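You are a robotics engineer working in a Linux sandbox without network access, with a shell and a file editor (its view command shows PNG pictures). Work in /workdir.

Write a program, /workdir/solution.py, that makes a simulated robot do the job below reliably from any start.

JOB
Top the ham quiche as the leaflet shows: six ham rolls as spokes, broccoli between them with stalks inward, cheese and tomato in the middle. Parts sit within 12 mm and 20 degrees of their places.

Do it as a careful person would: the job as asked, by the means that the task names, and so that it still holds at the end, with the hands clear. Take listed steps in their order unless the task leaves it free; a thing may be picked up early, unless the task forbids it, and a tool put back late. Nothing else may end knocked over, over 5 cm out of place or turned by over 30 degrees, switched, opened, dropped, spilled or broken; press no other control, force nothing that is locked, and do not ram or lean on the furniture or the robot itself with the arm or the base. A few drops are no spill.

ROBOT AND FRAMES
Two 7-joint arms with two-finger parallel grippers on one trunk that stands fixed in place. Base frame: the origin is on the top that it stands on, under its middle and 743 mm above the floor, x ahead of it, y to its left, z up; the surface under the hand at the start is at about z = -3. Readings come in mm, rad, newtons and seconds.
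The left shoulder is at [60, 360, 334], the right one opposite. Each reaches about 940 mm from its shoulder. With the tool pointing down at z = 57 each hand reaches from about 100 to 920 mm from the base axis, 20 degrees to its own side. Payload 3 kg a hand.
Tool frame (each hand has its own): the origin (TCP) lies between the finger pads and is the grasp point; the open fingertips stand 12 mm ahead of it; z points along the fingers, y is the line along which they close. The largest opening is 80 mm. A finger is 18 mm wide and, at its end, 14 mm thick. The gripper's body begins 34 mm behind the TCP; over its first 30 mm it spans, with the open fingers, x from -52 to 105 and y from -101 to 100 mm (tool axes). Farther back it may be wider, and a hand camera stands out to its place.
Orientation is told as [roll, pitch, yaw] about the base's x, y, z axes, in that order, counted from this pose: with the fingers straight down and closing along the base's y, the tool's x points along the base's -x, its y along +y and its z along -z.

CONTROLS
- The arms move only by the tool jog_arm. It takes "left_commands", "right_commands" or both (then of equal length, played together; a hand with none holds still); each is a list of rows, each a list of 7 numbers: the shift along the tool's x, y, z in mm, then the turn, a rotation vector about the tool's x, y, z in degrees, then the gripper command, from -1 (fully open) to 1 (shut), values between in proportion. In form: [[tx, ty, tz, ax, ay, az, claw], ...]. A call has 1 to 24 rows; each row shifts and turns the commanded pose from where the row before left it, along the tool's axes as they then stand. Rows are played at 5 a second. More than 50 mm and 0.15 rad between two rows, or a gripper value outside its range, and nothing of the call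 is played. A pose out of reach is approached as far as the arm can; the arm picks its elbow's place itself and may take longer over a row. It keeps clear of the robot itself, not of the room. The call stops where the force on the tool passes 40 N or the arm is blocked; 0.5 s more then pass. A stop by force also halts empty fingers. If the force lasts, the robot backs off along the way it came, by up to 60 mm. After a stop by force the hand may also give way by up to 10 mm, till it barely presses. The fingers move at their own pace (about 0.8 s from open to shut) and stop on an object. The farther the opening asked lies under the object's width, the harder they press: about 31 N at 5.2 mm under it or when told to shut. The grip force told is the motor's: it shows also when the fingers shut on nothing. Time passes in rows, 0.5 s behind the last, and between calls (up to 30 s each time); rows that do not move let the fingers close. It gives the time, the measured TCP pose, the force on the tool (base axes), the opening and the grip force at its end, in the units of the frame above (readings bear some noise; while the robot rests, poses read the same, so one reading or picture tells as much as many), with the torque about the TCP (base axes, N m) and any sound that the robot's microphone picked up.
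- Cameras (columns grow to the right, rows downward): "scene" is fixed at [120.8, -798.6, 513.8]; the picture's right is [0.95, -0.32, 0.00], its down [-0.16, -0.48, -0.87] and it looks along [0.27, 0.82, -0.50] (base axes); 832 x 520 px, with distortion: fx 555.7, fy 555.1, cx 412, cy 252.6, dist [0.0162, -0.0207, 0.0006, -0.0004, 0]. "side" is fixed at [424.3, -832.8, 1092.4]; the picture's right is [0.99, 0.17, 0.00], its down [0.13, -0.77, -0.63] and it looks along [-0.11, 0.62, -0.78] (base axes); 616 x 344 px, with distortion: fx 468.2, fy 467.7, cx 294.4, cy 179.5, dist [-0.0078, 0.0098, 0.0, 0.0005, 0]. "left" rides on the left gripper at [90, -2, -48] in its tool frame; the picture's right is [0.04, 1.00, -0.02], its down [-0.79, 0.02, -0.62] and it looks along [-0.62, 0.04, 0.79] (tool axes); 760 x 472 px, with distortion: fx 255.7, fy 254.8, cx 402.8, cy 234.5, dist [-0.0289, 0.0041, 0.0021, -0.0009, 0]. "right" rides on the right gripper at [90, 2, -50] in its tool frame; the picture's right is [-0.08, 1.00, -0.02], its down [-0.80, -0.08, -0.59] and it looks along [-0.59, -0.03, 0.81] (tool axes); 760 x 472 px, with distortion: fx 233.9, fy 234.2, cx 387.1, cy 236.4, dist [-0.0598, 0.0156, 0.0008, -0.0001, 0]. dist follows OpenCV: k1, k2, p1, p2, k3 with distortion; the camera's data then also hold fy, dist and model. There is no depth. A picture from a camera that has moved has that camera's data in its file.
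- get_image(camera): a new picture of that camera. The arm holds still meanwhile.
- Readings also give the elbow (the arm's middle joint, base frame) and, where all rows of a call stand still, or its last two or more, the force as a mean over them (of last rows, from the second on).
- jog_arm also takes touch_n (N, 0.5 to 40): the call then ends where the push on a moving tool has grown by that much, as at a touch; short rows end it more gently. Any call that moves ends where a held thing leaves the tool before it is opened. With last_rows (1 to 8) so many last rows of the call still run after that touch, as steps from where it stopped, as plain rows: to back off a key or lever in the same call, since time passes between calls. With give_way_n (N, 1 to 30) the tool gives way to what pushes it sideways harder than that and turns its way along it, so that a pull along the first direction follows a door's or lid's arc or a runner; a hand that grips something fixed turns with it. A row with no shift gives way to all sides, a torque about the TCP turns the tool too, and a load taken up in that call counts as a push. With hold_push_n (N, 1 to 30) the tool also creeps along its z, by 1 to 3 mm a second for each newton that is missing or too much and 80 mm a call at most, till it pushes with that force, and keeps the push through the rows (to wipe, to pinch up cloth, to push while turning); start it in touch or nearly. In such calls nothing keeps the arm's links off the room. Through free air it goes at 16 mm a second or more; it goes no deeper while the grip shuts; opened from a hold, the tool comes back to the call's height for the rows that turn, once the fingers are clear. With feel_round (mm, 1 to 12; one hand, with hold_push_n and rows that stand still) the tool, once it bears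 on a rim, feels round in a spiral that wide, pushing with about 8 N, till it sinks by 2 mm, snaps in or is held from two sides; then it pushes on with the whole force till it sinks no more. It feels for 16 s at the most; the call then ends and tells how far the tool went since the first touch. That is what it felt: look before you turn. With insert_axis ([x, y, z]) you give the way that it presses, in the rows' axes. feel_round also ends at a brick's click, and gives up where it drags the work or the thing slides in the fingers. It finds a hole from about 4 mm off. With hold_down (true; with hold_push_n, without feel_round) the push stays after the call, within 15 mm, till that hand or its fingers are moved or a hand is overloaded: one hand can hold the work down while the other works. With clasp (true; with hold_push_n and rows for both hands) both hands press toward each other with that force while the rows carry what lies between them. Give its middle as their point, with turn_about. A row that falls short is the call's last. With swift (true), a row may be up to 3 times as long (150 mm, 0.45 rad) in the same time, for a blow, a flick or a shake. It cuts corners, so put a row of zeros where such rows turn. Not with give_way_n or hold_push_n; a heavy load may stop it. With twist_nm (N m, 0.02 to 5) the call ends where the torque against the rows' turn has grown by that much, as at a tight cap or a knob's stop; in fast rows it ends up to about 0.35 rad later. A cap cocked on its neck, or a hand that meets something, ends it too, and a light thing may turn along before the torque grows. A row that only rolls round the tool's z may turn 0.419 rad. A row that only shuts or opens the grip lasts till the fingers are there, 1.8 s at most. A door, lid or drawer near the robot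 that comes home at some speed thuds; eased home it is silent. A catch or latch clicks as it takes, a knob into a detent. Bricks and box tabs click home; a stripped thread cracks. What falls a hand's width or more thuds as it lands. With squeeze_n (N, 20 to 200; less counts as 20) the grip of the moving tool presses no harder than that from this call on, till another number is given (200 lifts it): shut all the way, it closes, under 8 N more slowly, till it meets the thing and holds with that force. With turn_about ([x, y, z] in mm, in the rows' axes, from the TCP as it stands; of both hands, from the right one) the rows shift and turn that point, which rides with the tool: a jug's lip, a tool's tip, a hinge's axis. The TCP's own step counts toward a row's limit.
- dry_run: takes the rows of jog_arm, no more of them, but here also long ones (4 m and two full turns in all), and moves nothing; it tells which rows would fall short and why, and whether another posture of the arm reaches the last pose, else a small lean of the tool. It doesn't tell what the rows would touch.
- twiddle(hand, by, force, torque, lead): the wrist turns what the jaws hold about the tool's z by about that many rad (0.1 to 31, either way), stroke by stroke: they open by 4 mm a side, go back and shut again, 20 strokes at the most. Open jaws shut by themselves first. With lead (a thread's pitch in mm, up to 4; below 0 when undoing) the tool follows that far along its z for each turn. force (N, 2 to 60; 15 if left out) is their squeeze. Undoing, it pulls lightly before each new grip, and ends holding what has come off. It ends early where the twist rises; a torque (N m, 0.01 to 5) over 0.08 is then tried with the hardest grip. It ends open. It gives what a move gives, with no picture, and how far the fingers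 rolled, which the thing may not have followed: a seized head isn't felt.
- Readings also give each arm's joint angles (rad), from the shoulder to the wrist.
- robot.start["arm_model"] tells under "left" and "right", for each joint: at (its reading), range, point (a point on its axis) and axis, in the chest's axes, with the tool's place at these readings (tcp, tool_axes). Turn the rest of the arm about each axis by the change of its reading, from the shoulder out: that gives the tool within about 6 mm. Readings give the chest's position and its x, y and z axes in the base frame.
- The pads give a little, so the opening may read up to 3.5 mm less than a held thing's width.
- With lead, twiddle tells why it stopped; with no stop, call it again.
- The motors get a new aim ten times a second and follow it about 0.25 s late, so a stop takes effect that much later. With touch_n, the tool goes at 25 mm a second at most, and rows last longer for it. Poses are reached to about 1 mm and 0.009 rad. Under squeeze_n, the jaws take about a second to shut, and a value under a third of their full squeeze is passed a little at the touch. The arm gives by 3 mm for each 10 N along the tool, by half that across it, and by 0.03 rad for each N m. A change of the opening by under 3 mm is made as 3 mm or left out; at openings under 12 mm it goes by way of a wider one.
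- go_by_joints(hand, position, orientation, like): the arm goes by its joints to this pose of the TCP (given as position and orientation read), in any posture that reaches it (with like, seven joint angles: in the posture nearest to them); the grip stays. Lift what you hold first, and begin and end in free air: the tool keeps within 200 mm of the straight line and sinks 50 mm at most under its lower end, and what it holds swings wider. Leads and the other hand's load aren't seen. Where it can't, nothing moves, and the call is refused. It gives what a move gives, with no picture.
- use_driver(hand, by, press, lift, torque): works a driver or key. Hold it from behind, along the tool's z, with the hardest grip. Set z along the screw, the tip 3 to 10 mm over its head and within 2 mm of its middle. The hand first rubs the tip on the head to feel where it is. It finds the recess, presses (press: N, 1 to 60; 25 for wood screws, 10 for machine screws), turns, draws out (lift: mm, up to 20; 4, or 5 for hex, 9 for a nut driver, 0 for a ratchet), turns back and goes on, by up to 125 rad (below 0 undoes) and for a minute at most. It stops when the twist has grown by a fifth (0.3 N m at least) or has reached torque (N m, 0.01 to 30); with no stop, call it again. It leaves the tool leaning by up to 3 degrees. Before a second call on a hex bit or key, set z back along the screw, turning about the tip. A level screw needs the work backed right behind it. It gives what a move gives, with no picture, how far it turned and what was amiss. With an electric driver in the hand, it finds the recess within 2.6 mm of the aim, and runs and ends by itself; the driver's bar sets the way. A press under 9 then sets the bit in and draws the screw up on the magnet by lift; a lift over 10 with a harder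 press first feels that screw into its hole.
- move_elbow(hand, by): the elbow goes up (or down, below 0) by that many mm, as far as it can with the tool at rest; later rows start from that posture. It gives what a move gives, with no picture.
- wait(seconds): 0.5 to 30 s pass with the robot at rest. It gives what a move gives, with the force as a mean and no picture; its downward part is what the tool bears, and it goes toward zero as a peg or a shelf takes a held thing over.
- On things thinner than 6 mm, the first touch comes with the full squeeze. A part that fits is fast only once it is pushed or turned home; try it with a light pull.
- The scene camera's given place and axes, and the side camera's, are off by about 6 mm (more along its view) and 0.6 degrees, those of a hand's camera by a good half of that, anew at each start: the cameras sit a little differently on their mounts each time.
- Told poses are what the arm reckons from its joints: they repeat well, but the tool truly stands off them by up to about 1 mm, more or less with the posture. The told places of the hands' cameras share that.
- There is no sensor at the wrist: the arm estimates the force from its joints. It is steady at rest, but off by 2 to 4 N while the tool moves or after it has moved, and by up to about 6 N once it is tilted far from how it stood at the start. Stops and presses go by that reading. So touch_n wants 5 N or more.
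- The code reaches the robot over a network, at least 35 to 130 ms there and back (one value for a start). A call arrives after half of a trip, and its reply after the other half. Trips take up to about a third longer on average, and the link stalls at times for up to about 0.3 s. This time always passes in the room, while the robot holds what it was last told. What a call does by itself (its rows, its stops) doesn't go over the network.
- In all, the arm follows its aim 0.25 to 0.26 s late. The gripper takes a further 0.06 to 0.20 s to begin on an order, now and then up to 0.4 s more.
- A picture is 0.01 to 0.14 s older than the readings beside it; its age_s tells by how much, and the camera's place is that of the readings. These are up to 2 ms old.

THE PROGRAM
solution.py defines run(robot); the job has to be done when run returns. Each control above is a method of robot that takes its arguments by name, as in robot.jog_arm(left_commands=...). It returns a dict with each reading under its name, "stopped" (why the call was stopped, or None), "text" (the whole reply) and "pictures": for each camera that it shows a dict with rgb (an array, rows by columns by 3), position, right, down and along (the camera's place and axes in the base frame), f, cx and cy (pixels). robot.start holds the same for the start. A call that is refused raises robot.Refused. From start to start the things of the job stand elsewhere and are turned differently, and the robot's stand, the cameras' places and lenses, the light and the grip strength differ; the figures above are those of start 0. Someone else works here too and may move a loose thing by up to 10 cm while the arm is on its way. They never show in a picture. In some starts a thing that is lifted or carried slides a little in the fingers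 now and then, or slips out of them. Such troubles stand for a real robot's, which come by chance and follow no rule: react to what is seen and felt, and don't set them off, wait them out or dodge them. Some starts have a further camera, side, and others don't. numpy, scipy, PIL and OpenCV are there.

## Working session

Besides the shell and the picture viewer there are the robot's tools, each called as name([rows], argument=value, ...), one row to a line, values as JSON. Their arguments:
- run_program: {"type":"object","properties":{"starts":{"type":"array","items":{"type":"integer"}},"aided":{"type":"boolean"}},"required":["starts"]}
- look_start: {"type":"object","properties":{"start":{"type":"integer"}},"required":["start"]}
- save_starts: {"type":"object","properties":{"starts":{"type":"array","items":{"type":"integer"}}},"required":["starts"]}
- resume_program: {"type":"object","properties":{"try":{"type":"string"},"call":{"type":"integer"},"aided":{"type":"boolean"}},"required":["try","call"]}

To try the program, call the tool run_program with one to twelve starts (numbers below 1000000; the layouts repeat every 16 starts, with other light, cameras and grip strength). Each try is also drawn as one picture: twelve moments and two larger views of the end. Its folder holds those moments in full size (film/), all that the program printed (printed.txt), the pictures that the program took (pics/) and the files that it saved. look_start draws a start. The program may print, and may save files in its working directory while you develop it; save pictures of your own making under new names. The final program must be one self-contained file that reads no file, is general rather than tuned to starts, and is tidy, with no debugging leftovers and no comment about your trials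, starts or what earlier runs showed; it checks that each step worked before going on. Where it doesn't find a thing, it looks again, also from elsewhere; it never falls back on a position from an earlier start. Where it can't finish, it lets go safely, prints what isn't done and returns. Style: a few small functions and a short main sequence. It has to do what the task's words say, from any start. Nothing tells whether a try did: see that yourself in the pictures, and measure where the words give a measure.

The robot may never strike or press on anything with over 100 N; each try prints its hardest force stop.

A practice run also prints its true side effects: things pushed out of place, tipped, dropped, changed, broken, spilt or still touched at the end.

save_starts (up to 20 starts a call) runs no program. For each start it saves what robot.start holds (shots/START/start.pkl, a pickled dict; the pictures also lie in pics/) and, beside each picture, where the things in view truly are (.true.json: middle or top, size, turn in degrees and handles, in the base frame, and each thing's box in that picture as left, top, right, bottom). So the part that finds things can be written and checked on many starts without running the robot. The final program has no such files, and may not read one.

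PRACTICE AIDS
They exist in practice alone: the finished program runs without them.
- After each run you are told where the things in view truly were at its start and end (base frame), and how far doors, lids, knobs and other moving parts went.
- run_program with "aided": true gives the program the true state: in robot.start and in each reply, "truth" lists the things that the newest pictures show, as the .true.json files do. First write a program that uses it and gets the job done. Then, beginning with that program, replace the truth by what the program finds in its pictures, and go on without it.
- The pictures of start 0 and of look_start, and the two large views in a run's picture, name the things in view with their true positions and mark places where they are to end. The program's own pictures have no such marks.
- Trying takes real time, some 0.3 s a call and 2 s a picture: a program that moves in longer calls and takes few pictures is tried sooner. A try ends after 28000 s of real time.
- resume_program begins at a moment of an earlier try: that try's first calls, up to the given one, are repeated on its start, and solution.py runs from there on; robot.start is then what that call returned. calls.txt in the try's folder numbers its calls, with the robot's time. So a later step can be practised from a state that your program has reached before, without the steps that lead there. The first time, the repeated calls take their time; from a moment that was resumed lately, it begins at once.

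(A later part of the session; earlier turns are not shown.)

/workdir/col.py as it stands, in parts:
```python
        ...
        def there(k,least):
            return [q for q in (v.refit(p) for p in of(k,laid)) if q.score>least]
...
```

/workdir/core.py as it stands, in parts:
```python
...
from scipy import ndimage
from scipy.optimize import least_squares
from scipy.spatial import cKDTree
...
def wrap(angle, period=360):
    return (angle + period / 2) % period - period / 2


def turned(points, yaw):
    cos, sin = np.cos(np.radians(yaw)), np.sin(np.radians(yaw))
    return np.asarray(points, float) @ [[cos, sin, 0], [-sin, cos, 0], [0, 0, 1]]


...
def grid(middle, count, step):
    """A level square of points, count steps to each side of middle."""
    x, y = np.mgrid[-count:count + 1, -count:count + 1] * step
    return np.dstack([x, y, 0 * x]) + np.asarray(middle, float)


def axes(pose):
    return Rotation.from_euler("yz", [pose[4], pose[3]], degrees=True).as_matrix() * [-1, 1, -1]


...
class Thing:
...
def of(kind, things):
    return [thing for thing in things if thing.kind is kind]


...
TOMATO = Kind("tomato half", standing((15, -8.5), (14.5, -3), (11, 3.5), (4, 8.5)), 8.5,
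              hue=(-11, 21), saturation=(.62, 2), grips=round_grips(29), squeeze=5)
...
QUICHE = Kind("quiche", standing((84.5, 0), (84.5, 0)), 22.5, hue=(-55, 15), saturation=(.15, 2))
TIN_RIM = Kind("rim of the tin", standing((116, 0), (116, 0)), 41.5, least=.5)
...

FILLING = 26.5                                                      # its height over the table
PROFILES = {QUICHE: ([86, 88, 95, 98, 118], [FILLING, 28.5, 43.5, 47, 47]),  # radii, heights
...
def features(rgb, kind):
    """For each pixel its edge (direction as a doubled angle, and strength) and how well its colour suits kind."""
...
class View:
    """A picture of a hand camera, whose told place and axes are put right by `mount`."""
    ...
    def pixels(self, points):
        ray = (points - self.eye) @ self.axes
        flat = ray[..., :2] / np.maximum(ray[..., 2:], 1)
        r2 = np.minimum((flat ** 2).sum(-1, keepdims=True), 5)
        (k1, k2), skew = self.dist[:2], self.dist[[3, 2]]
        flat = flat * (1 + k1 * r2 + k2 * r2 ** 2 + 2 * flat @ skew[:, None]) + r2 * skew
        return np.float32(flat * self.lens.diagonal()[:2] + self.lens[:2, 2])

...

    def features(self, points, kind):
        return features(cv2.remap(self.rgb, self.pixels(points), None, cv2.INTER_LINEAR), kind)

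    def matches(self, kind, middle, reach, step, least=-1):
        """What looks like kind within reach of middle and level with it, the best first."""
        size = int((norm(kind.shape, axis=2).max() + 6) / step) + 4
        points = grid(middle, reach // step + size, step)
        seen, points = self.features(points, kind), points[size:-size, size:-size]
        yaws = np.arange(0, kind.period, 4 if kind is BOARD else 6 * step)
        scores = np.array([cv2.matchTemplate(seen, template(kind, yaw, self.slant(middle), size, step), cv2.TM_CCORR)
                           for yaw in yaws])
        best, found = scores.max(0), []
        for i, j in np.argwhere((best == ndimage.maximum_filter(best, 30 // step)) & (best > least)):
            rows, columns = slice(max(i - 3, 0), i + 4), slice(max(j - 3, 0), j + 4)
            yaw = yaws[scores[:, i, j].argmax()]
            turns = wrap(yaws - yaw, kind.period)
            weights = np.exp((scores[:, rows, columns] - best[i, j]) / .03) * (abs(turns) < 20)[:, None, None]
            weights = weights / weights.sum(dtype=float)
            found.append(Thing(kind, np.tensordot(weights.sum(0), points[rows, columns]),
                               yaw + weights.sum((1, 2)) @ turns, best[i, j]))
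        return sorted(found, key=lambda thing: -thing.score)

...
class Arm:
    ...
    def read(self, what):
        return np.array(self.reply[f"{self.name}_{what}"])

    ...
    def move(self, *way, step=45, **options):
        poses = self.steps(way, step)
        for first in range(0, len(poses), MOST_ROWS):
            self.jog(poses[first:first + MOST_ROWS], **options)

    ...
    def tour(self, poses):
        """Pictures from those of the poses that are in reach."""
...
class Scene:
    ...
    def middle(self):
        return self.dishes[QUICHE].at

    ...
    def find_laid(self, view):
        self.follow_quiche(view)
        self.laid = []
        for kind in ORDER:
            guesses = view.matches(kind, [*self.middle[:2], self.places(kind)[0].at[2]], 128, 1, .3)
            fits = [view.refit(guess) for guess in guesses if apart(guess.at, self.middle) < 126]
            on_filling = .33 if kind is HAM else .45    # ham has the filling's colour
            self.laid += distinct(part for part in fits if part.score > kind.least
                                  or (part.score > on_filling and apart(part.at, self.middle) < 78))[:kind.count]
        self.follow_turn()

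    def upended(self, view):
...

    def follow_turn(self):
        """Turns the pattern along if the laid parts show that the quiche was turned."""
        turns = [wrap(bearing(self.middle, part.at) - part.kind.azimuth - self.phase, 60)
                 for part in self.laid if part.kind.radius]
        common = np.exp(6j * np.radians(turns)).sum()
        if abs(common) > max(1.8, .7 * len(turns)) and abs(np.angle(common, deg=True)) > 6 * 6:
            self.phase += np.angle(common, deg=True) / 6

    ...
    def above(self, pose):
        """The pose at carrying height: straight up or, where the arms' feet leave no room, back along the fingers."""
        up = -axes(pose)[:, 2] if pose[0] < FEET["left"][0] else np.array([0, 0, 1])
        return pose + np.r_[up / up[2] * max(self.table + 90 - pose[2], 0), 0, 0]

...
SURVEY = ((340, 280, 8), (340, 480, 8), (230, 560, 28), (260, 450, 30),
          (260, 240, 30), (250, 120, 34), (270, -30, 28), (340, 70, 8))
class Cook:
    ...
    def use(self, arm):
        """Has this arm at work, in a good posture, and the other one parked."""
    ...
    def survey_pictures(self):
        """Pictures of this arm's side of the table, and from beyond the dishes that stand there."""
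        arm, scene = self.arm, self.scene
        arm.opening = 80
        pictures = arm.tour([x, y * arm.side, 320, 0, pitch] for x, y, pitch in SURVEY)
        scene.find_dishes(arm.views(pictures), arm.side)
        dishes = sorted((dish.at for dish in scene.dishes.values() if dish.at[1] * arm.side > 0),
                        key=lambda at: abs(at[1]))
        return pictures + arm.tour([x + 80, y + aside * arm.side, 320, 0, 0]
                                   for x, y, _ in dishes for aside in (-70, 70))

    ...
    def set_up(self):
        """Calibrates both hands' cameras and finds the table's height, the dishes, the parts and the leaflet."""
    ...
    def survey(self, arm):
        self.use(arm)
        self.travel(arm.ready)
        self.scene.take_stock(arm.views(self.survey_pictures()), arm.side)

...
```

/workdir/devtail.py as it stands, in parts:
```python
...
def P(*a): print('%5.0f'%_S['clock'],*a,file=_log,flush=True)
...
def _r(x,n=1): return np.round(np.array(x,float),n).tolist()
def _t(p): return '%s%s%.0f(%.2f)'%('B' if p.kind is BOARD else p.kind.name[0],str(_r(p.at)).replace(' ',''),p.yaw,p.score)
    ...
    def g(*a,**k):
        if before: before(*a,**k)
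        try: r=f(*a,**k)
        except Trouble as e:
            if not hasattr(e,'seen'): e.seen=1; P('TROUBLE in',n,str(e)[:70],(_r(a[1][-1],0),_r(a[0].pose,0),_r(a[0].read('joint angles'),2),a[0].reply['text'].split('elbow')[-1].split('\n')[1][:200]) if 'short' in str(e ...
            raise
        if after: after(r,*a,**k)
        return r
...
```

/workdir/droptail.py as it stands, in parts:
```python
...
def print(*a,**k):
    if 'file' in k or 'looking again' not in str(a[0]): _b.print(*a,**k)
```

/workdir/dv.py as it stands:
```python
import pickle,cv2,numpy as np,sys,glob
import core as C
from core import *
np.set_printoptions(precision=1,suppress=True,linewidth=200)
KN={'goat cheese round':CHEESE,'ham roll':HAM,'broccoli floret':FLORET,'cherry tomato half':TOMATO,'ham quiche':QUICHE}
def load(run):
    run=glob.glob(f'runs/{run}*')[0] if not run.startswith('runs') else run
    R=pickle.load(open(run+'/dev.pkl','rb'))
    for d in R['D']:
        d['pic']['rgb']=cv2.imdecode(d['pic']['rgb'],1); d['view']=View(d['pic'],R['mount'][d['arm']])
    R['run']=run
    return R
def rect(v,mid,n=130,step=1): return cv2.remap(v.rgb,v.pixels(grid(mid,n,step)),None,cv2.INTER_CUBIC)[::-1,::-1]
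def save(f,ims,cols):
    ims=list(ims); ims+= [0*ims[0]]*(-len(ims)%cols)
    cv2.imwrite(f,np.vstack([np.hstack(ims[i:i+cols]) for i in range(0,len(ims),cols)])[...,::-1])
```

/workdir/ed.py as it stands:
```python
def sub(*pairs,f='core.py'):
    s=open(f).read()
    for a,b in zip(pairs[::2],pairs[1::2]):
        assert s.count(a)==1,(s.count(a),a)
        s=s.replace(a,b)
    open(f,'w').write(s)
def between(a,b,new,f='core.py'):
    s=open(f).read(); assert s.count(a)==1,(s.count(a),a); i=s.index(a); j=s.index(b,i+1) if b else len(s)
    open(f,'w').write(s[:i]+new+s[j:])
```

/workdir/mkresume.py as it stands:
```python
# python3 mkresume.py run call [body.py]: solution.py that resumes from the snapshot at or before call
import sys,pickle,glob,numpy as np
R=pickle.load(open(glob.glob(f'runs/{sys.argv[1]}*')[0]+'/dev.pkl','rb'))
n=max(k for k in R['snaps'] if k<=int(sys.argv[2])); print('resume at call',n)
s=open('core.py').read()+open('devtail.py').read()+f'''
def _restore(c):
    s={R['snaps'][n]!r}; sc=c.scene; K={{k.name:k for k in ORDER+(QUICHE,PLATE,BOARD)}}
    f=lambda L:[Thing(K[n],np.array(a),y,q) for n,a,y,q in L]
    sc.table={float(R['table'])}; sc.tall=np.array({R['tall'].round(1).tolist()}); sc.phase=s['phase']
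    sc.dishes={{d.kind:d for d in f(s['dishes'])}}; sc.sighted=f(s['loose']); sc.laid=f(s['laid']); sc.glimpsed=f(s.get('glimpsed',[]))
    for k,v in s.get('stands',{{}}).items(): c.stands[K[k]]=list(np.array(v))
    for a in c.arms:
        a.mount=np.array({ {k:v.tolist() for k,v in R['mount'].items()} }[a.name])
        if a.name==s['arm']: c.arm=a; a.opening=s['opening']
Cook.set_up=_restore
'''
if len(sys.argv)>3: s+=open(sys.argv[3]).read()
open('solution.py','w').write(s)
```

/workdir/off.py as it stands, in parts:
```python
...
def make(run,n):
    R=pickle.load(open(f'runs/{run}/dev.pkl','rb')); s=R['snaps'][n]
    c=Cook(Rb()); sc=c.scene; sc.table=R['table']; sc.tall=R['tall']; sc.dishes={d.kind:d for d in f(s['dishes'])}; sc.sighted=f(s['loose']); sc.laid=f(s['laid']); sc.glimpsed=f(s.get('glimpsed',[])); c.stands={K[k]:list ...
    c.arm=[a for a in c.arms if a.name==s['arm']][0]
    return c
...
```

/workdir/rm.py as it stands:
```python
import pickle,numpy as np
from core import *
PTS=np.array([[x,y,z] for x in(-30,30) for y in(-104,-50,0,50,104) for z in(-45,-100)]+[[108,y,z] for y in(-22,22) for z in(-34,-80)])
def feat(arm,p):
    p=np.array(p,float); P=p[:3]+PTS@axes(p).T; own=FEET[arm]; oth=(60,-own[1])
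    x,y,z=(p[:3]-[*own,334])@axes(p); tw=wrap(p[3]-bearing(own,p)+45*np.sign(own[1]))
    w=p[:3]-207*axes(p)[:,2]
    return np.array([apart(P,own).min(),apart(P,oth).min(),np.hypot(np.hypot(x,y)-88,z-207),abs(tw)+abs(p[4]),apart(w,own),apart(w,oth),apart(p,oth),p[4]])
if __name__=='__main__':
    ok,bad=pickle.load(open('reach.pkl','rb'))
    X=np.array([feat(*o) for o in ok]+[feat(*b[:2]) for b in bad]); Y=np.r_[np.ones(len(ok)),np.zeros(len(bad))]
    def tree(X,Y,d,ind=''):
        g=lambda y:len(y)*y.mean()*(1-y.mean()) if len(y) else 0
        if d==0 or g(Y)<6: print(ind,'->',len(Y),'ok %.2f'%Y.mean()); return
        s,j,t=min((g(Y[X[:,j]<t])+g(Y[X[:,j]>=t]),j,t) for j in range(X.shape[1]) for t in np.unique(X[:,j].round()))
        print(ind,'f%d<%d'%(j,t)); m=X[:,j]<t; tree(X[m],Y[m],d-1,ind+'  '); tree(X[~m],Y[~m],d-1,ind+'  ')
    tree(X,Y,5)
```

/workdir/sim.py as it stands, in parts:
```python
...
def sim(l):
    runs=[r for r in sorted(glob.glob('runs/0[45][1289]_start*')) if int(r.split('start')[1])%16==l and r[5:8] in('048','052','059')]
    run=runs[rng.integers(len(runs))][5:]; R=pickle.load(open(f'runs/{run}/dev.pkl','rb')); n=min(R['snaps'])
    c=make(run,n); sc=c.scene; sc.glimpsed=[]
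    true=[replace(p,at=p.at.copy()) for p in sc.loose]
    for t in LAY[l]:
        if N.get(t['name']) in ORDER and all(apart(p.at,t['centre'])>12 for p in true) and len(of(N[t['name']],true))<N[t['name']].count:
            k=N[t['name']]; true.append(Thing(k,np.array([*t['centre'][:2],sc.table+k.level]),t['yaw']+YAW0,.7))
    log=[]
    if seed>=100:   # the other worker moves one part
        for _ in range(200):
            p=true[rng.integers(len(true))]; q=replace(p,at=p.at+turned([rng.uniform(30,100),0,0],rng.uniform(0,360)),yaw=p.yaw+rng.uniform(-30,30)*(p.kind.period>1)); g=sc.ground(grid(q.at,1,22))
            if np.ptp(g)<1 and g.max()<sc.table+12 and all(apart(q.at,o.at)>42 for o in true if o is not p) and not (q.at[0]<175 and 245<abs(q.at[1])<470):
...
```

```bash
cd /workdir && pkill -f sim.py; python3 - <<'EOF'
from ed import *
sub('''        """Pictures of this arm's side of the table, and from beyond the dishes that stand there."""
        arm, scene = self.arm, self.scene
        arm.opening = 80
        pictures = arm.tour([x, y * arm.side, 320, 0, pitch] for x, y, pitch in SURVEY)
''','''        """Pictures of this arm's side of the table, from lower down if a part was missed, and of its dishes."""
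        arm, scene = self.arm, self.scene
        arm.opening = 80
        pictures = arm.tour([x, y * arm.side, 275 if scene.missed else 320, 0, pitch] for x, y, pitch in SURVEY)
''')
EOF
cat > body_m.py <<'EOF'
def top_quiche(c):
    c.set_up(); c.scene.missed=TOMATO
    for a in c.arms:
        n=len(_D); c.survey(a); P('pictures',len(_D)-n,[_t(p) for p in of(TOMATO,c.scene.sighted)])
EOF
python3 mkresume.py 061_start293 130 body_m.py; ls runs/061_start292/film | tail -4
```

```text
resume at call 123
08_747s.png
09_878s.png
10_1028s.png
11_1154s.png
```

View /workdir/runs/061_start298/film.png

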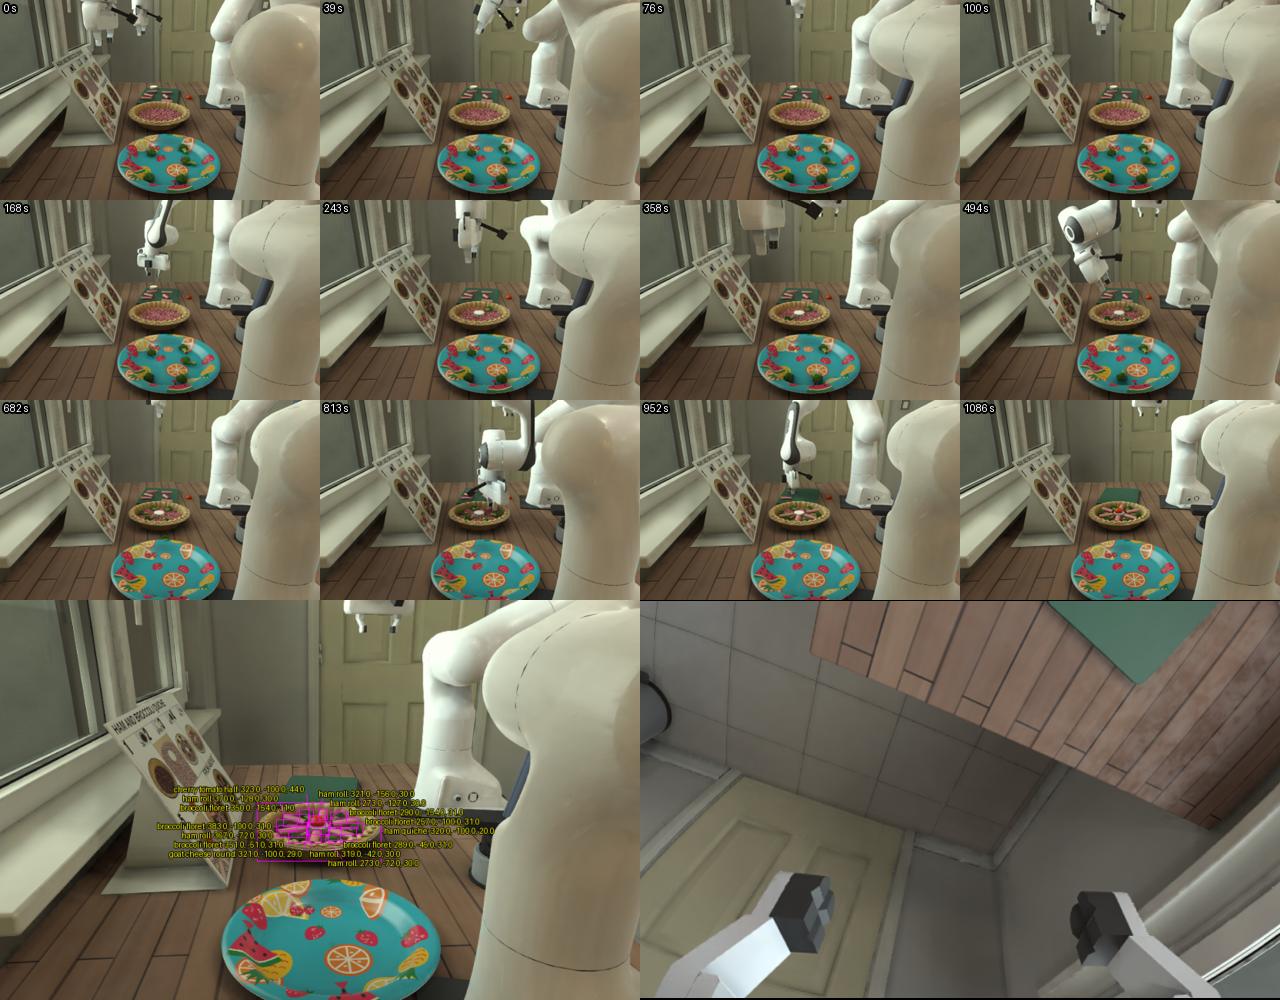

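```bash
cd /workdir && python3 - <<'EOF'
import pickle
from dv import *
L=pickle.load(open('layouts.pkl','rb'))
for k,v in sorted({k%16:v for k,v in L.items()}.items()):
    d={t['name']:t for t in v}; g=lambda n:d.get(n,{}).get('yaw')
    print(k,'quiche',g('ham quiche'),d['ham quiche']['size'],'leaflet',g('quiche leaflet'),'board',g('ham board'),'plate',g('floret plate'))
R=load('runs/061_start298')
ds=[d for d in R['D'] if d['tag']=='calib']
best=max(ds,key=lambda d:-abs(d['view'].pixels(np.array([590,-85,140.]))-[380,170]).sum())
u,w=best['view'].pixels(np.array([590,-85,140.])).astype(int)
im=best['view'].rgb[max(w-170,0):w+190,max(u-300,0):u+300][::-1,::-1]
cv2.imwrite('a.png',cv2.resize(im,None,fx=2,fy=2,interpolation=cv2.INTER_CUBIC)[...,::-1])
EOF
```

```text
0 quiche -94.0 [234.0, 234.0, 47.0] leaflet -88.0 board -76.0 plate -87.0
1 quiche -104.0 [234.0, 234.0, 47.0] leaflet -102.0 board -106.0 plate -104.0
2 quiche -76.0 [234.0, 234.0, 47.0] leaflet -90.0 board -89.0 plate -91.0
3 quiche -79.0 [234.0, 234.0, 47.0] leaflet -76.0 board -71.0 plate -59.0
4 quiche -103.0 [234.0, 234.0, 47.0] leaflet -87.0 board -84.0 plate -84.0
5 quiche -123.0 [234.0, 234.0, 47.0] leaflet -104.0 board -104.0 plate -100.0
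6 quiche -102.0 [234.0, 234.0, 47.0] leaflet -94.0 board -93.0 plate -103.0
7 quiche -67.0 [234.0, 234.0, 47.0] leaflet -86.0 board -81.0 plate -78.0
8 quiche -82.0 [234.0, 234.0, 47.0] leaflet -80.0 board -66.0 plate -81.0
9 quiche -89.0 [234.0, 234.0, 47.0] leaflet -105.0 board -101.0 plate -102.0
10 quiche -59.0 [234.0, 234.0, 47.0] leaflet -77.0 board -89.0 plate -79.0
11 quiche 175.0 [234.0, 234.0, 47.0] leaflet -90.0 board -88.0 plate -93.0
12 quiche 7.0 [234.0, 234.0, 47.0] leaflet -83.0 board -82.0 plate -95.0
13 quiche -102.0 [234.0, 234.0, 47.0] leaflet -89.0 board -86.0 plate -100.0
14 quiche -84.0 [234.0, 234.0, 47.0] leaflet -88.0 board -91.0 plate -88.0
15 quiche -70.0 [234.0, 234.0, 47.0] leaflet -85.0 board -92.0 plate -90.0
```

View /workdir/a.png

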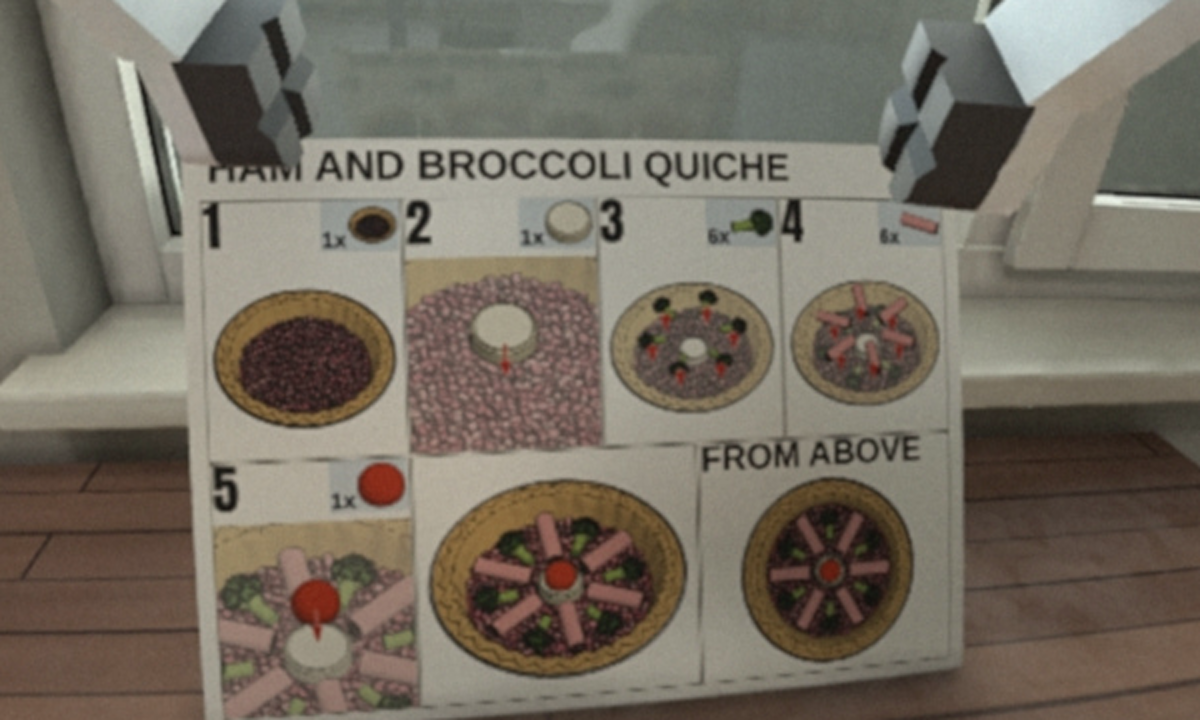

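```bash
cd /workdir && cat > po.py <<'EOF'
from dv import *
L=pickle.load(open('layouts.pkl','rb')); Y={k%16:[t['yaw'] for t in v if t['name']=='ham quiche'][0] for k,v in L.items()}
out=[]
for run in sorted(glob.glob('runs/04[18]_*')+glob.glob('runs/05[29]_*')+glob.glob('runs/061_*')):
    R=pickle.load(open(run+'/dev.pkl','rb')); S=R['snaps']; n=int(run.split('start')[1])
    ds=[d for d in R['D'] if d['tag']=='inspect']
    for i,d in enumerate(ds[:4]):
        if i==2: continue
        d['pic']['rgb']=cv2.imdecode(d['pic']['rgb'],1); v=View(d['pic'],R['mount'][d['arm']])
        mid=np.array([a for k,a,y,q in S[min(S)]['dishes'] if k=='quiche'][0])
        rim=v.matches(TIN_RIM,[*mid[:2],R['table']+TIN_RIM.level],30,2)[0]
        out.append(dict(n=n,i=i,view=v,mid=np.r_[rim.at[:2],R['table']+FILLING],yaw=Y[n%16]))
pickle.dump(out,open('po.pkl','wb'))
EOF
python3 po.py && python3 - <<'EOF'
from dv import *
O=pickle.load(open('po.pkl','rb'))
def top(o,n=250,s=.5):
    g=grid([0,0,0],n,s).transpose(1,0,2)[::-1]   # local x right, y up
    return cv2.remap(o['view'].rgb,o['view'].pixels(o['mid']+turned(g,o['yaw'])),None,cv2.INTER_CUBIC)
T=[top(o) for o in O if o['i']==0]; M=np.mean(T,0); np.save('quiche_mean.npy',M)
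save('a.png',[T[3],np.uint8(M)],2)
EOF
```

```text
(no output)
```

View /workdir/a.png

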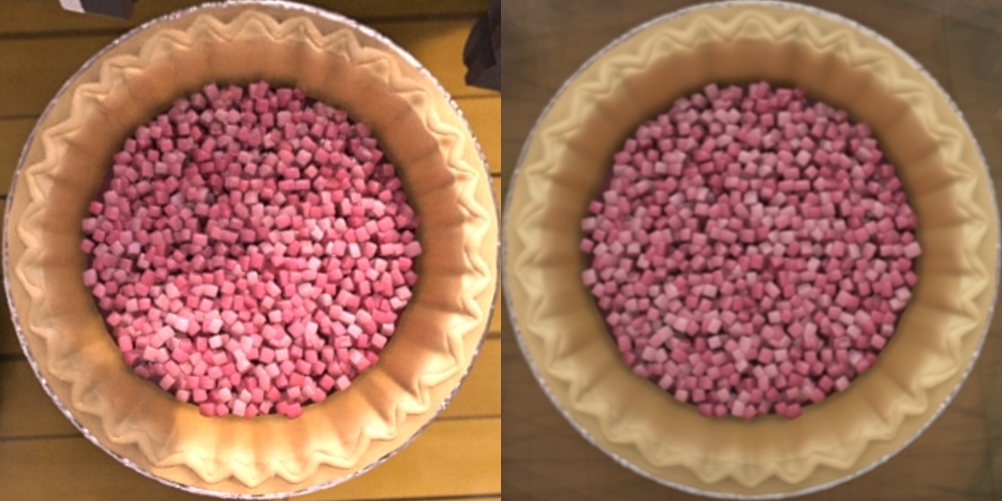

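```bash
cd /workdir && cat > po2.py <<'EOF'
from dv import *
O=pickle.load(open('po.pkl','rb'))
def ring(o,r,N,yaw=0):
    a=np.radians(yaw+np.arange(N)*360/N)
    pts=o['mid']+np.multiply.outer(r+np.arange(-1.5,2),np.c_[np.cos(a),np.sin(a),0*a])
    g=np.log(cv2.remap(o['view'].rgb,o['view'].pixels(pts),None,cv2.INTER_LINEAR).mean((0,2))+15)
    return np.sign(g-ndimage.uniform_filter(g,9,mode='wrap'))
for N in (120,180):
  res=[]
  for r in range(28,80,2):
    sig=np.sign(np.mean([ring(o,r,N,o['yaw']) for o in O[::2] if o['i']==0],0)+1e-6); T=[];F=[];E=[]
    for o in O:
        g=ring(o,r,N); c=np.array([np.roll(sig,k)@g for k in range(N)])/N; e=wrap(np.arange(N)*360/N-o['yaw'])
        T.append(c[abs(e)<5].max()); F.append(c[abs(e)>5].max()); E.append(abs(e[c.argmax()]))
    res.append((round(min(T)-max(F),2),r,round(min(T),2),round(np.median(T),2),round(max(F),2),round(max(E),1)))
  print(N,*[tuple(map(float,x)) for x in sorted(res)[::-1][:6]],sep='\n  ')
EOF
python3 po2.py; python3 - <<'EOF'
import pickle,numpy as np
R=pickle.load(open('/workdir/runs/061_start298/dev.pkl','rb')); t=R['tall']; t=t[(abs(t[:,1]+85)<230)&(t[:,0]>480)&(t[:,0]<700)]
A=np.c_[t[:,1:],np.ones(len(t))]; w=np.linalg.lstsq(A,t[:,0],rcond=None)[0]; m=abs(A@w-t[:,0])<6; w=np.linalg.lstsq(A[m],t[m,0],rcond=None)[0]; print(w,m.mean(),t[m].min(0),t[m].max(0))
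EOF
```

```text
120
  (0.12, 50.0, 0.45, 0.62, 0.33, 2.0)
  (0.12, 44.0, 0.48, 0.68, 0.37, 2.0)
  (0.1, 42.0, 0.45, 0.65, 0.35, 2.0)
  (0.08, 40.0, 0.47, 0.65, 0.38, 2.0)
  (0.07, 56.0, 0.37, 0.62, 0.3, 2.0)
  (0.05, 32.0, 0.42, 0.7, 0.37, 2.0)
180
  (0.22, 42.0, 0.53, 0.69, 0.31, 1.0)
  (0.19, 50.0, 0.5, 0.69, 0.31, 1.0)
  (0.17, 38.0, 0.47, 0.68, 0.3, 1.0)
  (0.14, 68.0, 0.44, 0.6, 0.3, 1.0)
  (0.14, 54.0, 0.47, 0.64, 0.32, 1.0)
  (0.14, 40.0, 0.48, 0.71, 0.33, 1.0)
[-2.26638466e-01  5.93634949e-01  4.57589255e+02] 0.9838483146067416 [ 480.40688491 -279.4724173    60.01886258] [626.63688017 108.20776369 204.79170275]
```

```bash
cd /workdir && cat > body_l.py <<'EOF'
def top_quiche(c):
    c.set_up(); a=c.arms[1]; c.use(a); _S['tag']='leaf'
    n=np.array([-.844,-.19,.5])
    for P0 in ([543,-215,62],[516,-90,64]):
        pose=np.array([0,0,0,13,-20.]); pose[:3]=P0+145*n-axes(pose)@[90,0,-49]
        a.move([330,-200,260,13,0]); a.tour([pose+[-30,0,50,0,0],pose]); P('at',_r(a.pose))
    a.move([330,-200,260,13,0])
EOF
python3 mkresume.py 061_start298 135 body_l.py
```

```text
resume at call 123
```

resume_program(try="061_start298", call=123)

```text
start 298: the program ran to its end; ended at 177 s after 15 calls; force stops 0; side effects: none; picture: runs/064_start298/film.png
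truly, at the start (base frame, mm): ham quiche middle [320.0, -100.0, 20.0], turned -59.0 degrees; broccoli floret middle [217.0, 241.0, 9.0], turned 71.0 degrees; broccoli floret middle [202.0, 172.0, 9.0], turned -20.0 degrees; broccoli floret middle [218.0, 110.0, 9.0], turned -66.0 degrees; broccoli floret middle [301.0, 246.0, 9.0], turned 111.0 degrees; broccoli floret middle [279.0, 50.0, 5.0], turned -53.0 degrees; broccoli floret middle [314.0, 136.0, 9.0], turned 124.0 degrees; ham roll middle [309.0, -292.0, 14.0], turned 168.0 degrees; ham roll middle [321.0, -356.0, 14.0], turned 120.0 degrees; ham roll middle [325.0, -422.0, 14.0], turned 2.0 degrees; ham roll middle [413.0, -317.0, 14.0], turned 0.0 degrees; ham roll middle [408.0, -363.0, 14.0], turned -27.0 degrees; ham roll middle [402.0, -427.0, 14.0], turned 20.0 degrees; goat cheese round middle [407.0, -513.0, 13.0], turned 32.0 degrees; cherry tomato half middle [210.0, -394.0, 5.0], turned -79.0 degrees; quiche leaflet middle [577.0, -85.0, 129.0], turned -77.0 degrees
truly, at the end (base frame, mm): ham quiche middle [320.0, -100.0, 20.0], turned -59.0 degrees; broccoli floret middle [217.0, 241.0, 9.0], turned 71.0 degrees; broccoli floret middle [202.0, 172.0, 9.0], turned -20.0 degrees; broccoli floret middle [218.0, 110.0, 9.0], turned -66.0 degrees; broccoli floret middle [301.0, 246.0, 9.0], turned 111.0 degrees; broccoli floret middle [279.0, 50.0, 5.0], turned -53.0 degrees; broccoli floret middle [314.0, 136.0, 9.0], turned 124.0 degrees; ham roll middle [309.0, -292.0, 14.0], turned 168.0 degrees; ham roll middle [321.0, -356.0, 14.0], turned 120.0 degrees; ham roll middle [325.0, -422.0, 14.0], turned 2.0 degrees; ham roll middle [413.0, -317.0, 14.0], turned 0.0 degrees; ham roll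 middle [408.0, -363.0, 14.0], turned -27.0 degrees; ham roll middle [402.0, -427.0, 14.0], turned 20.0 degrees; goat cheese round middle [407.0, -513.0, 13.0], turned 32.0 degrees; cherry tomato half middle [210.0, -394.0, 5.0], turned -79.0 degrees; quiche leaflet middle [577.0, -85.0, 129.0], turned -77.0 degrees
The quiche is topped.
```

```bash
cd /workdir && tail -3 runs/064*/log.txt | cut -c1-150; python3 - <<'EOF'
from dv import *
R=load('064'); print(len(R['D']))
save('a.png',[d['view'].rgb[::-1,::-1] for d in R['D'][1::2]],2)
EOF
```

```text
  167 at [519.4, -219.8, 119.2, 13.0, -20.0]
  175 at [492.4, -94.8, 121.2, 13.0, -20.0]
  177 END real 15s cpu 1s
4
```

View /workdir/a.png

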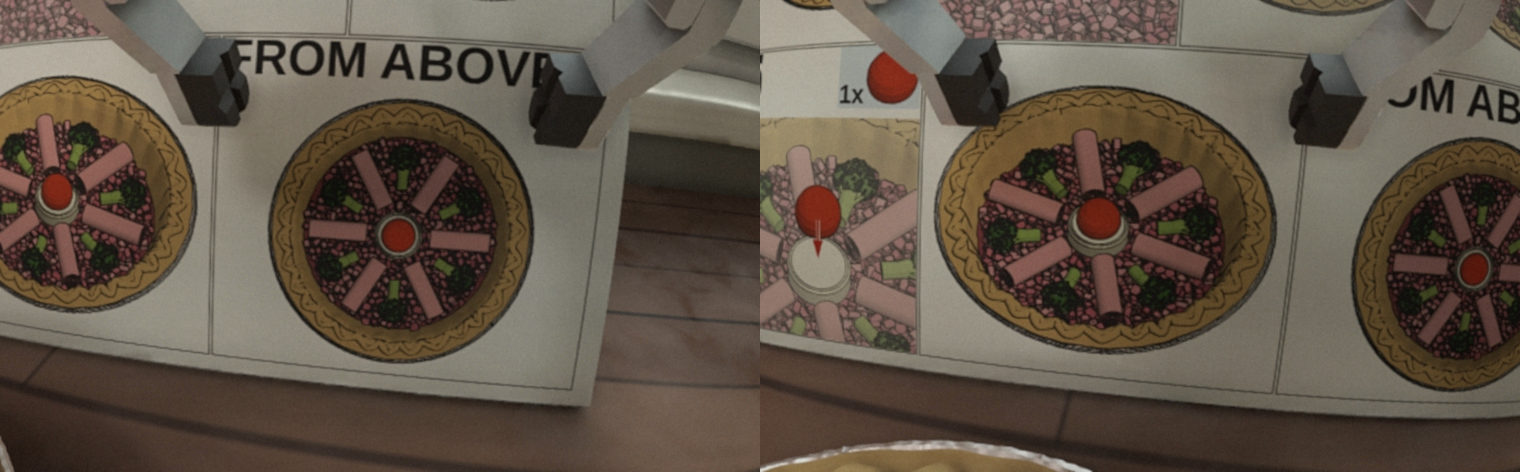

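```bash
cd /workdir && python3 - <<'EOF'
from dv import *
R=load('064'); v=R['D'][1]['view']; im=cv2.undistort(v.rgb,v.lens,v.dist)
px=np.array([(460,242),(436,182),(371,179),(338,231),(364,288),(426,295)],float); px=np.array([759,471])-px
px=cv2.undistortPoints(px[:,None],v.lens,v.dist,P=v.lens)[:,0]
a=np.radians(60*np.arange(6)); dst=np.c_[250+108*np.cos(a),250-108*np.sin(a)]
H,_=cv2.findHomography(px,dst); W=cv2.warpPerspective(im,H,(501,501),flags=cv2.INTER_CUBIC)
M=np.load('quiche_mean.npy').astype(np.float32)
def bp(x): g=np.log(np.float32(x).mean(2)+10); return cv2.GaussianBlur(g,(0,0),1.5)-cv2.GaussianBlur(g,(0,0),6)
y,x=(np.mgrid[:501,:501]-250)/2; r=np.hypot(x,y); t=np.radians(wrap(np.degrees(np.arctan2(-y,x)),60)); t2=np.radians(wrap(np.degrees(np.arctan2(-y,x))-30,60))
mask=(r>28)&(r<82)&(abs(r*np.sin(t))>11)&(abs(r*np.sin(t2))>7)&(np.hypot(r*np.cos(t2)-68,r*np.sin(t2))>15)
w=bp(W)[mask]; res=[]
B=bp(M)
for rot in range(0,360):
    best=(-1,)
    for s in np.arange(.94,1.05,.02):
        Q=cv2.warpAffine(B,cv2.getRotationMatrix2D((250,250),rot,s),(501,501))
        for dx in (-2,0,2):
            for dy in (-2,0,2): best=max(best,(round(float(np.corrcoef(np.roll(Q,(dy,dx),(0,1))[mask],w)[0,1]),2),rot,round(float(s),2),dx,dy))
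    res.append(best)
print(sorted(res)[::-1][:8])
b=max(res); save('a.png',[np.uint8(np.clip(W*1.7,0,255)),np.uint8(cv2.warpAffine(M,cv2.getRotationMatrix2D((250,250),b[1],b[2]),(501,501)))],2)
EOF
```

```text
[(0.4, 0, 0.96, -2, -2), (0.35, 1, 0.98, -2, -2), (0.31, 359, 0.98, -2, 0), (0.21, 2, 0.98, -2, -2), (0.2, 358, 0.98, -2, 2), (0.18, 121, 0.96, 0, -2), (0.17, 120, 0.96, 0, -2), (0.16, 46, 1.0, -2, 0)]
```

View /workdir/a.png

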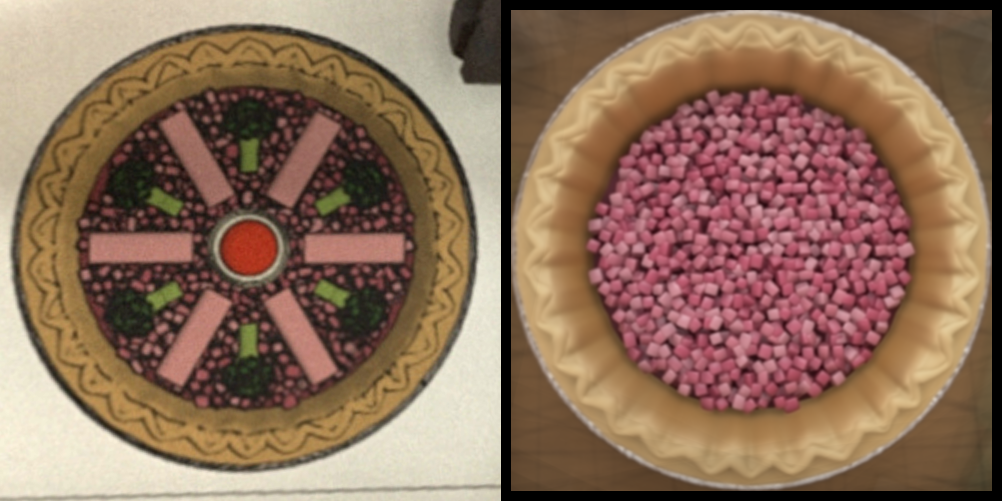

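```bash
cd /workdir && cat > po3.py <<'EOF'
exec(open('po2.py').read().split('for N in')[0])
sig=np.mean([ring(o,42,180,o['yaw']+90) for o in O if o['i']<2],0)>0
h='%045x'%int(''.join('01'[int(b)] for b in sig),2); print(h)
from ed import *
sub('''FILLING = 26.5   ''','''# Light and dark every 2 degrees round a circle on the diced filling, from the top in the leaflet's view from above.
DICE = [1 if bit == "1" else -1 for bit in f"{0x%s:0180b}"]
DICE_RADIUS = 42
FILLING = 26.5   '''%h,
'''    def features(self, points, kind):
        return features(cv2.remap(self.rgb, self.pixels(points), None, cv2.INTER_LINEAR), kind)
''','''    def colours(self, points):
        return cv2.remap(self.rgb, self.pixels(points), None, cv2.INTER_LINEAR)
''',
'seen, points = self.features(points, kind),','seen, points = features(self.colours(points), kind),',
'''        self.follow_turn()
''','''        if any(part.kind.radius for part in self.laid):
            self.follow_turn()
        else:
            self.find_turn(view)
''',
'''    def follow_turn(self):''','''    def find_turn(self, view):
        """Turns the pattern so that it lies on the filling as it does in the leaflet."""
        yaws, across = range(0, 360, 2), np.outer(DICE_RADIUS + np.arange(-1.5, 2), [1, 0, 0])
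        circle = np.array([turned(across, yaw) for yaw in yaws]) + [*self.middle[:2], self.table + FILLING]
        light = np.log(view.colours(circle).mean((1, 2)) + 15)
        fits = np.sign(light - ndimage.uniform_filter(light, 9, mode="wrap")) @ circulant(DICE) / len(DICE)
        if fits.max() > .36:
            self.phase = wrap(yaws[fits.argmax()], 60)

    def follow_turn(self):''',
'''from scipy.optimize''','''from scipy.linalg import circulant
from scipy.optimize''')
EOF
python3 po3.py && grep -n "\.features(" core.py; python3 - <<'EOF'
from dv import *
O=pickle.load(open('po.pkl','rb')); rng=np.random.default_rng(0)
for noise in (0,1,1.5):
  E=[]
  for o in O:
    s=Scene(); s.table=o['mid'][2]-FILLING; s.dishes[QUICHE]=Thing(QUICHE,o['mid']+turned([noise,0,0],rng.uniform(0,360))); s.phase=np.nan; s.find_turn(o['view']); E.append(wrap(s.phase-o['yaw']-90,60))
  E=np.array(E); print(noise,len(E),np.isnan(E).sum(),np.nanmax(abs(E)))
EOF
```

```text
c7063f8d71e0f1f8671e1de3f8e3e733f3c66738e3839
0 161 0 1.0
1 161 10 1.0
1.5 161 35 2.0
```

```bash
cd /workdir && python3 - <<'EOF'
s=open('/workdir/sim.py').read()
s=s.replace("sc.glimpsed=[]\n","sc.glimpsed=[]; sc.phase=wrap(LAY[l][0]['yaw']+90+rng.uniform(-1,1),60)\n")
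open('/workdir/sim.py','w').write(s)
s=open('/workdir/off.py').read()
s=s.replace("sc.table=R['table'];","sc.table=R['table']; sc.phase=s['phase'];")
open('/workdir/off.py','w').write(s)
EOF
(OMP_NUM_THREADS=1 nohup sh -c 'for s in 20 21 22 23 112 113; do python3 sim.py $s; done' > s1.txt 2>&1 &) ; (OMP_NUM_THREADS=1 nohup sh -c 'for s in 24 25 26 27 114 115; do python3 sim.py $s; done' > s2.txt 2>&1 &); sleep 570; cat s1.txt s2.txt | wc -l; head -16 s1.txt | cut -d' ' -f1,4- | cut -c1-220; cat s1.txt s2.txt | grep -E "FAIL|r50|STUCK|Error|f-|f0|f1\)" | cut -c1-300
```

```text
64
L0 ok   13s c b b b b(l r2 p48 d10 f4) SLIDEp43 b(l STOP r3 p0 d1 f5) b SLIDEp70 b(l STOP r3 p40 d1 f7) b h h h h h h t(r r0 p48 d4 f10)
L1 ok   18s c b b b b NUDGE b b(l r10 p20 d15 f3) h h h h h h(r r0 p48 d13 f4) t
L2 ok   18s c b b b b b b(l STOP r3 p30 d1 f4) b h h h h h h t
L3 ok   14s c b b b b b b(l r10 p30 d15 f3) h h h h h h t
L4 ok   10s c b b b b b SLIDEp43 SLIDEp24 b(l STOP r3 p48 d1 f3) b h h h h h h t(r r0 p40 d4 f29)
L5 ok   25s c(r r0 p48 d1 f7) b b b b(l STOP r0 p30 d1 f10) b b(l STOP r3 p20 d1 f9) b b(l STOP r3 p0 d1 f4) b h h h h h h t
L6 ok   13s c b b b b b SLIDEp43 b(l STOP r3 p40 d1 f6) b h h h h h h(r r0 p48 d13 f24) t(r r0 p48 d4 f27)
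L7 ok   19s c b b b b(r r2 p0 d15 f4) b SLIDEp43 b(l STOP r2 p40 d1 f5) b h h h h h h(l STOP r14 p0 d1 f15) h t(r r0 p40 d4 f5)
L8 ok   23s c b b NUDGE b NUDGE b SLIDEp43 b(r STOP r3 p-15 d1 f5) b SLIDEp29 b h h h h h h t
L9 ok   14s c b b b b b b(l STOP r3 p0 d1 f11) b h h h h h h t
L10 ok   24s c b b NUDGE b NUDGE b NUDGE b SLIDEp43 b h h h h h h t
L11 ok   22s c b b b b(l STOP r3 p0 d1 f4) b b(l STOP r3 p0 d1 f7) b b(l STOP r3 p48 d1 f3) b h h h h h h t
L12 ok   24s c b b b b b SLIDEp43 SLIDEp27 b(l STOP r0 p40 d1 f6) b h h h h h h t(r r0 p40 d4 f6)
L13 ok   9s c b b b b b b(l STOP r2 p53 d4 f9) b h h h h h h t(r r0 p48 d4 f30)
L14 ok   12s c b(l r0 p40 d1 f18) b b b b b(l r10 p20 d15 f3) h h h h h h t(r r0 p48 d4 f3)
L15 ok   14s c b b b b b(l STOP r3 p30 d1 f8) b b h h h h h h t
```

```bash
cd /workdir && python3 mkresume.py 061_start293 130 body_m.py
```

```text
resume at call 123
```

resume_program(try="061_start293", call=123)

```text
start 293: the program ran to its end; ended at 259 s after 80 calls; force stops 0; side effects: none; picture: runs/065_start293/film.png
truly, at the start (base frame, mm): ham quiche middle [272.0, 147.0, 19.0], turned -123.0 degrees; broccoli floret middle [313.0, 499.0, 8.0], turned -68.0 degrees; broccoli floret middle [265.0, 434.0, 8.0], turned 45.0 degrees; broccoli floret middle [270.0, 385.0, 8.0], turned 16.0 degrees; broccoli floret middle [388.0, 480.0, 8.0], turned 106.0 degrees; broccoli floret middle [376.0, 400.0, 8.0], turned 88.0 degrees; broccoli floret middle [336.0, 363.0, 8.0], turned -172.0 degrees; ham roll middle [127.0, -57.0, 13.0], turned -25.0 degrees; ham roll middle [120.0, -104.0, 13.0], turned -15.0 degrees; ham roll middle [90.0, -153.0, 13.0], turned -10.0 degrees; ham roll middle [211.0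, -51.0, 13.0], turned 157.0 degrees; ham roll middle [209.0, -106.0, 13.0], turned 10.0 degrees; ham roll middle [184.0, -168.0, 13.0], turned 50.0 degrees; goat cheese round middle [10.0, -243.0, 8.0], turned -159.0 degrees; cherry tomato half middle [58.0, -72.0, 10.0], turned -63.0 degrees; quiche leaflet middle [498.0, 68.0, 128.0], turned -104.0 degrees
truly, at the end (base frame, mm): ham quiche middle [272.0, 147.0, 19.0], turned -123.0 degrees; broccoli floret middle [313.0, 499.0, 8.0], turned -68.0 degrees; broccoli floret middle [265.0, 434.0, 8.0], turned 45.0 degrees; broccoli floret middle [270.0, 385.0, 8.0], turned 16.0 degrees; broccoli floret middle [388.0, 480.0, 8.0], turned 106.0 degrees; broccoli floret middle [376.0, 400.0, 8.0], turned 88.0 degrees; broccoli floret middle [336.0, 363.0, 8.0], turned -172.0 degrees; ham roll middle [127.0, -57.0, 13.0], turned -25.0 degrees; ham roll middle [120.0, -104.0, 13.0], turned -15.0 degrees; ham roll middle [90.0, -153.0, 13.0], turned -10.0 degrees; ham roll middle [211.0, -51.0, 13.0], turned 157.0 degrees; ham roll middle [209.0, -106.0, 13.0], turned 10.0 degrees; ham roll middle [184.0, -168.0, 13.0], turned 50.0 degrees; goat cheese round middle [10.0, -243.0, 8.0], turned -159.0 degrees; cherry tomato half middle [58.0, -72.0, 10.0], turned -63.0 degrees; ham board middle [147.0, -143.0, 0.0], turned -104.0 degrees
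truly, parts that move: window handle turns from 0 (shut) to 90 (open) degrees: 0 at the start, 0 to 0 on the way, 0 at the end
The quiche is topped.
```

```bash
cd /workdir && cut -c1-420 runs/065*/log.txt; cut -c1-200 runs/065*/dry.txt
```

```text
  168   straight [-0.6, -0.4, 1.6, 2.5, 0.6, 0.7, 0.5] 164.5 [0.9, -0.2, 0.0, 2.5, 0.0, 0.9, 0.9] None
  177   straight [-0.7, -0.7, -0.2, 2.5, -0.2, 1.3, 0.2] 174.5 [0.1, -0.8, 0.0, 2.6, 0.0, 1.4, 0.1] None
  204 loose 1 q[273.3,147.0,17.7]0(1.00) p[325.0,435.9,19.2]0(0.65) b[376.0,399.8,7.7]88(0.77) b[264.5,433.9,7.7]47(0.76) b[312.3,499.6,7.7]292(0.73) b[269.4,384.6,7.7]17(0.72) b[388.2,479.6,7.7]106(0.70) b[335.9,363.0,7.7]190(0.64)
  204 pictures 12 ['t[61.0,-72.3,13.7]0(0.76)', 't[381.1,526.6,14.4]0(0.68)', 't[340.3,407.3,7.7]0(0.67)', 't[414.4,368.7,28.5]0(0.66)', 't[333.7,550.7,23.1]0(0.49)']
  235   straight [-0.0, -1.0, -0.7, 2.5, -0.6, 1.6, 0.6] 232.9 [0.1, -0.8, 0.0, 2.6, 0.0, 1.4, 0.1] None
  259 loose -1 B[146.3,-143.7,0.2]76(0.76) c[9.6,-243.5,7.4]0(0.80) h[211.7,-50.3,13.2]156(0.87) h[126.9,-57.7,13.2]155(0.85) h[119.8,-104.1,13.2]164(0.84) h[210.4,-106.7,13.2]11(0.84) h[89.6,-154.1,13.2]169(0.84) h[184.6,-168.9,13.2]49(0.83) t[60.8,-72.4,13.4]0(0.74)
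  259 pictures 10 ['t[60.8,-72.4,13.4]0(0.74)', 't[381.1,526.6,14.4]0(0.68)', 't[340.3,407.3,7.7]0(0.67)', 't[414.4,368.7,28.5]0(0.66)', 't[333.7,550.7,23.1]0(0.49)']
  259 END real 148s cpu 45s
```

```bash
cd /workdir && ls runs/061_start298; awk 'length>120' core.py; cp core.py core_066.py; cat core.py devtail.py > solution.py
```

```text
calls.txt
dev.pkl
dry.txt
film
film.png
log.txt
pics
printed.txt
solution.py
```

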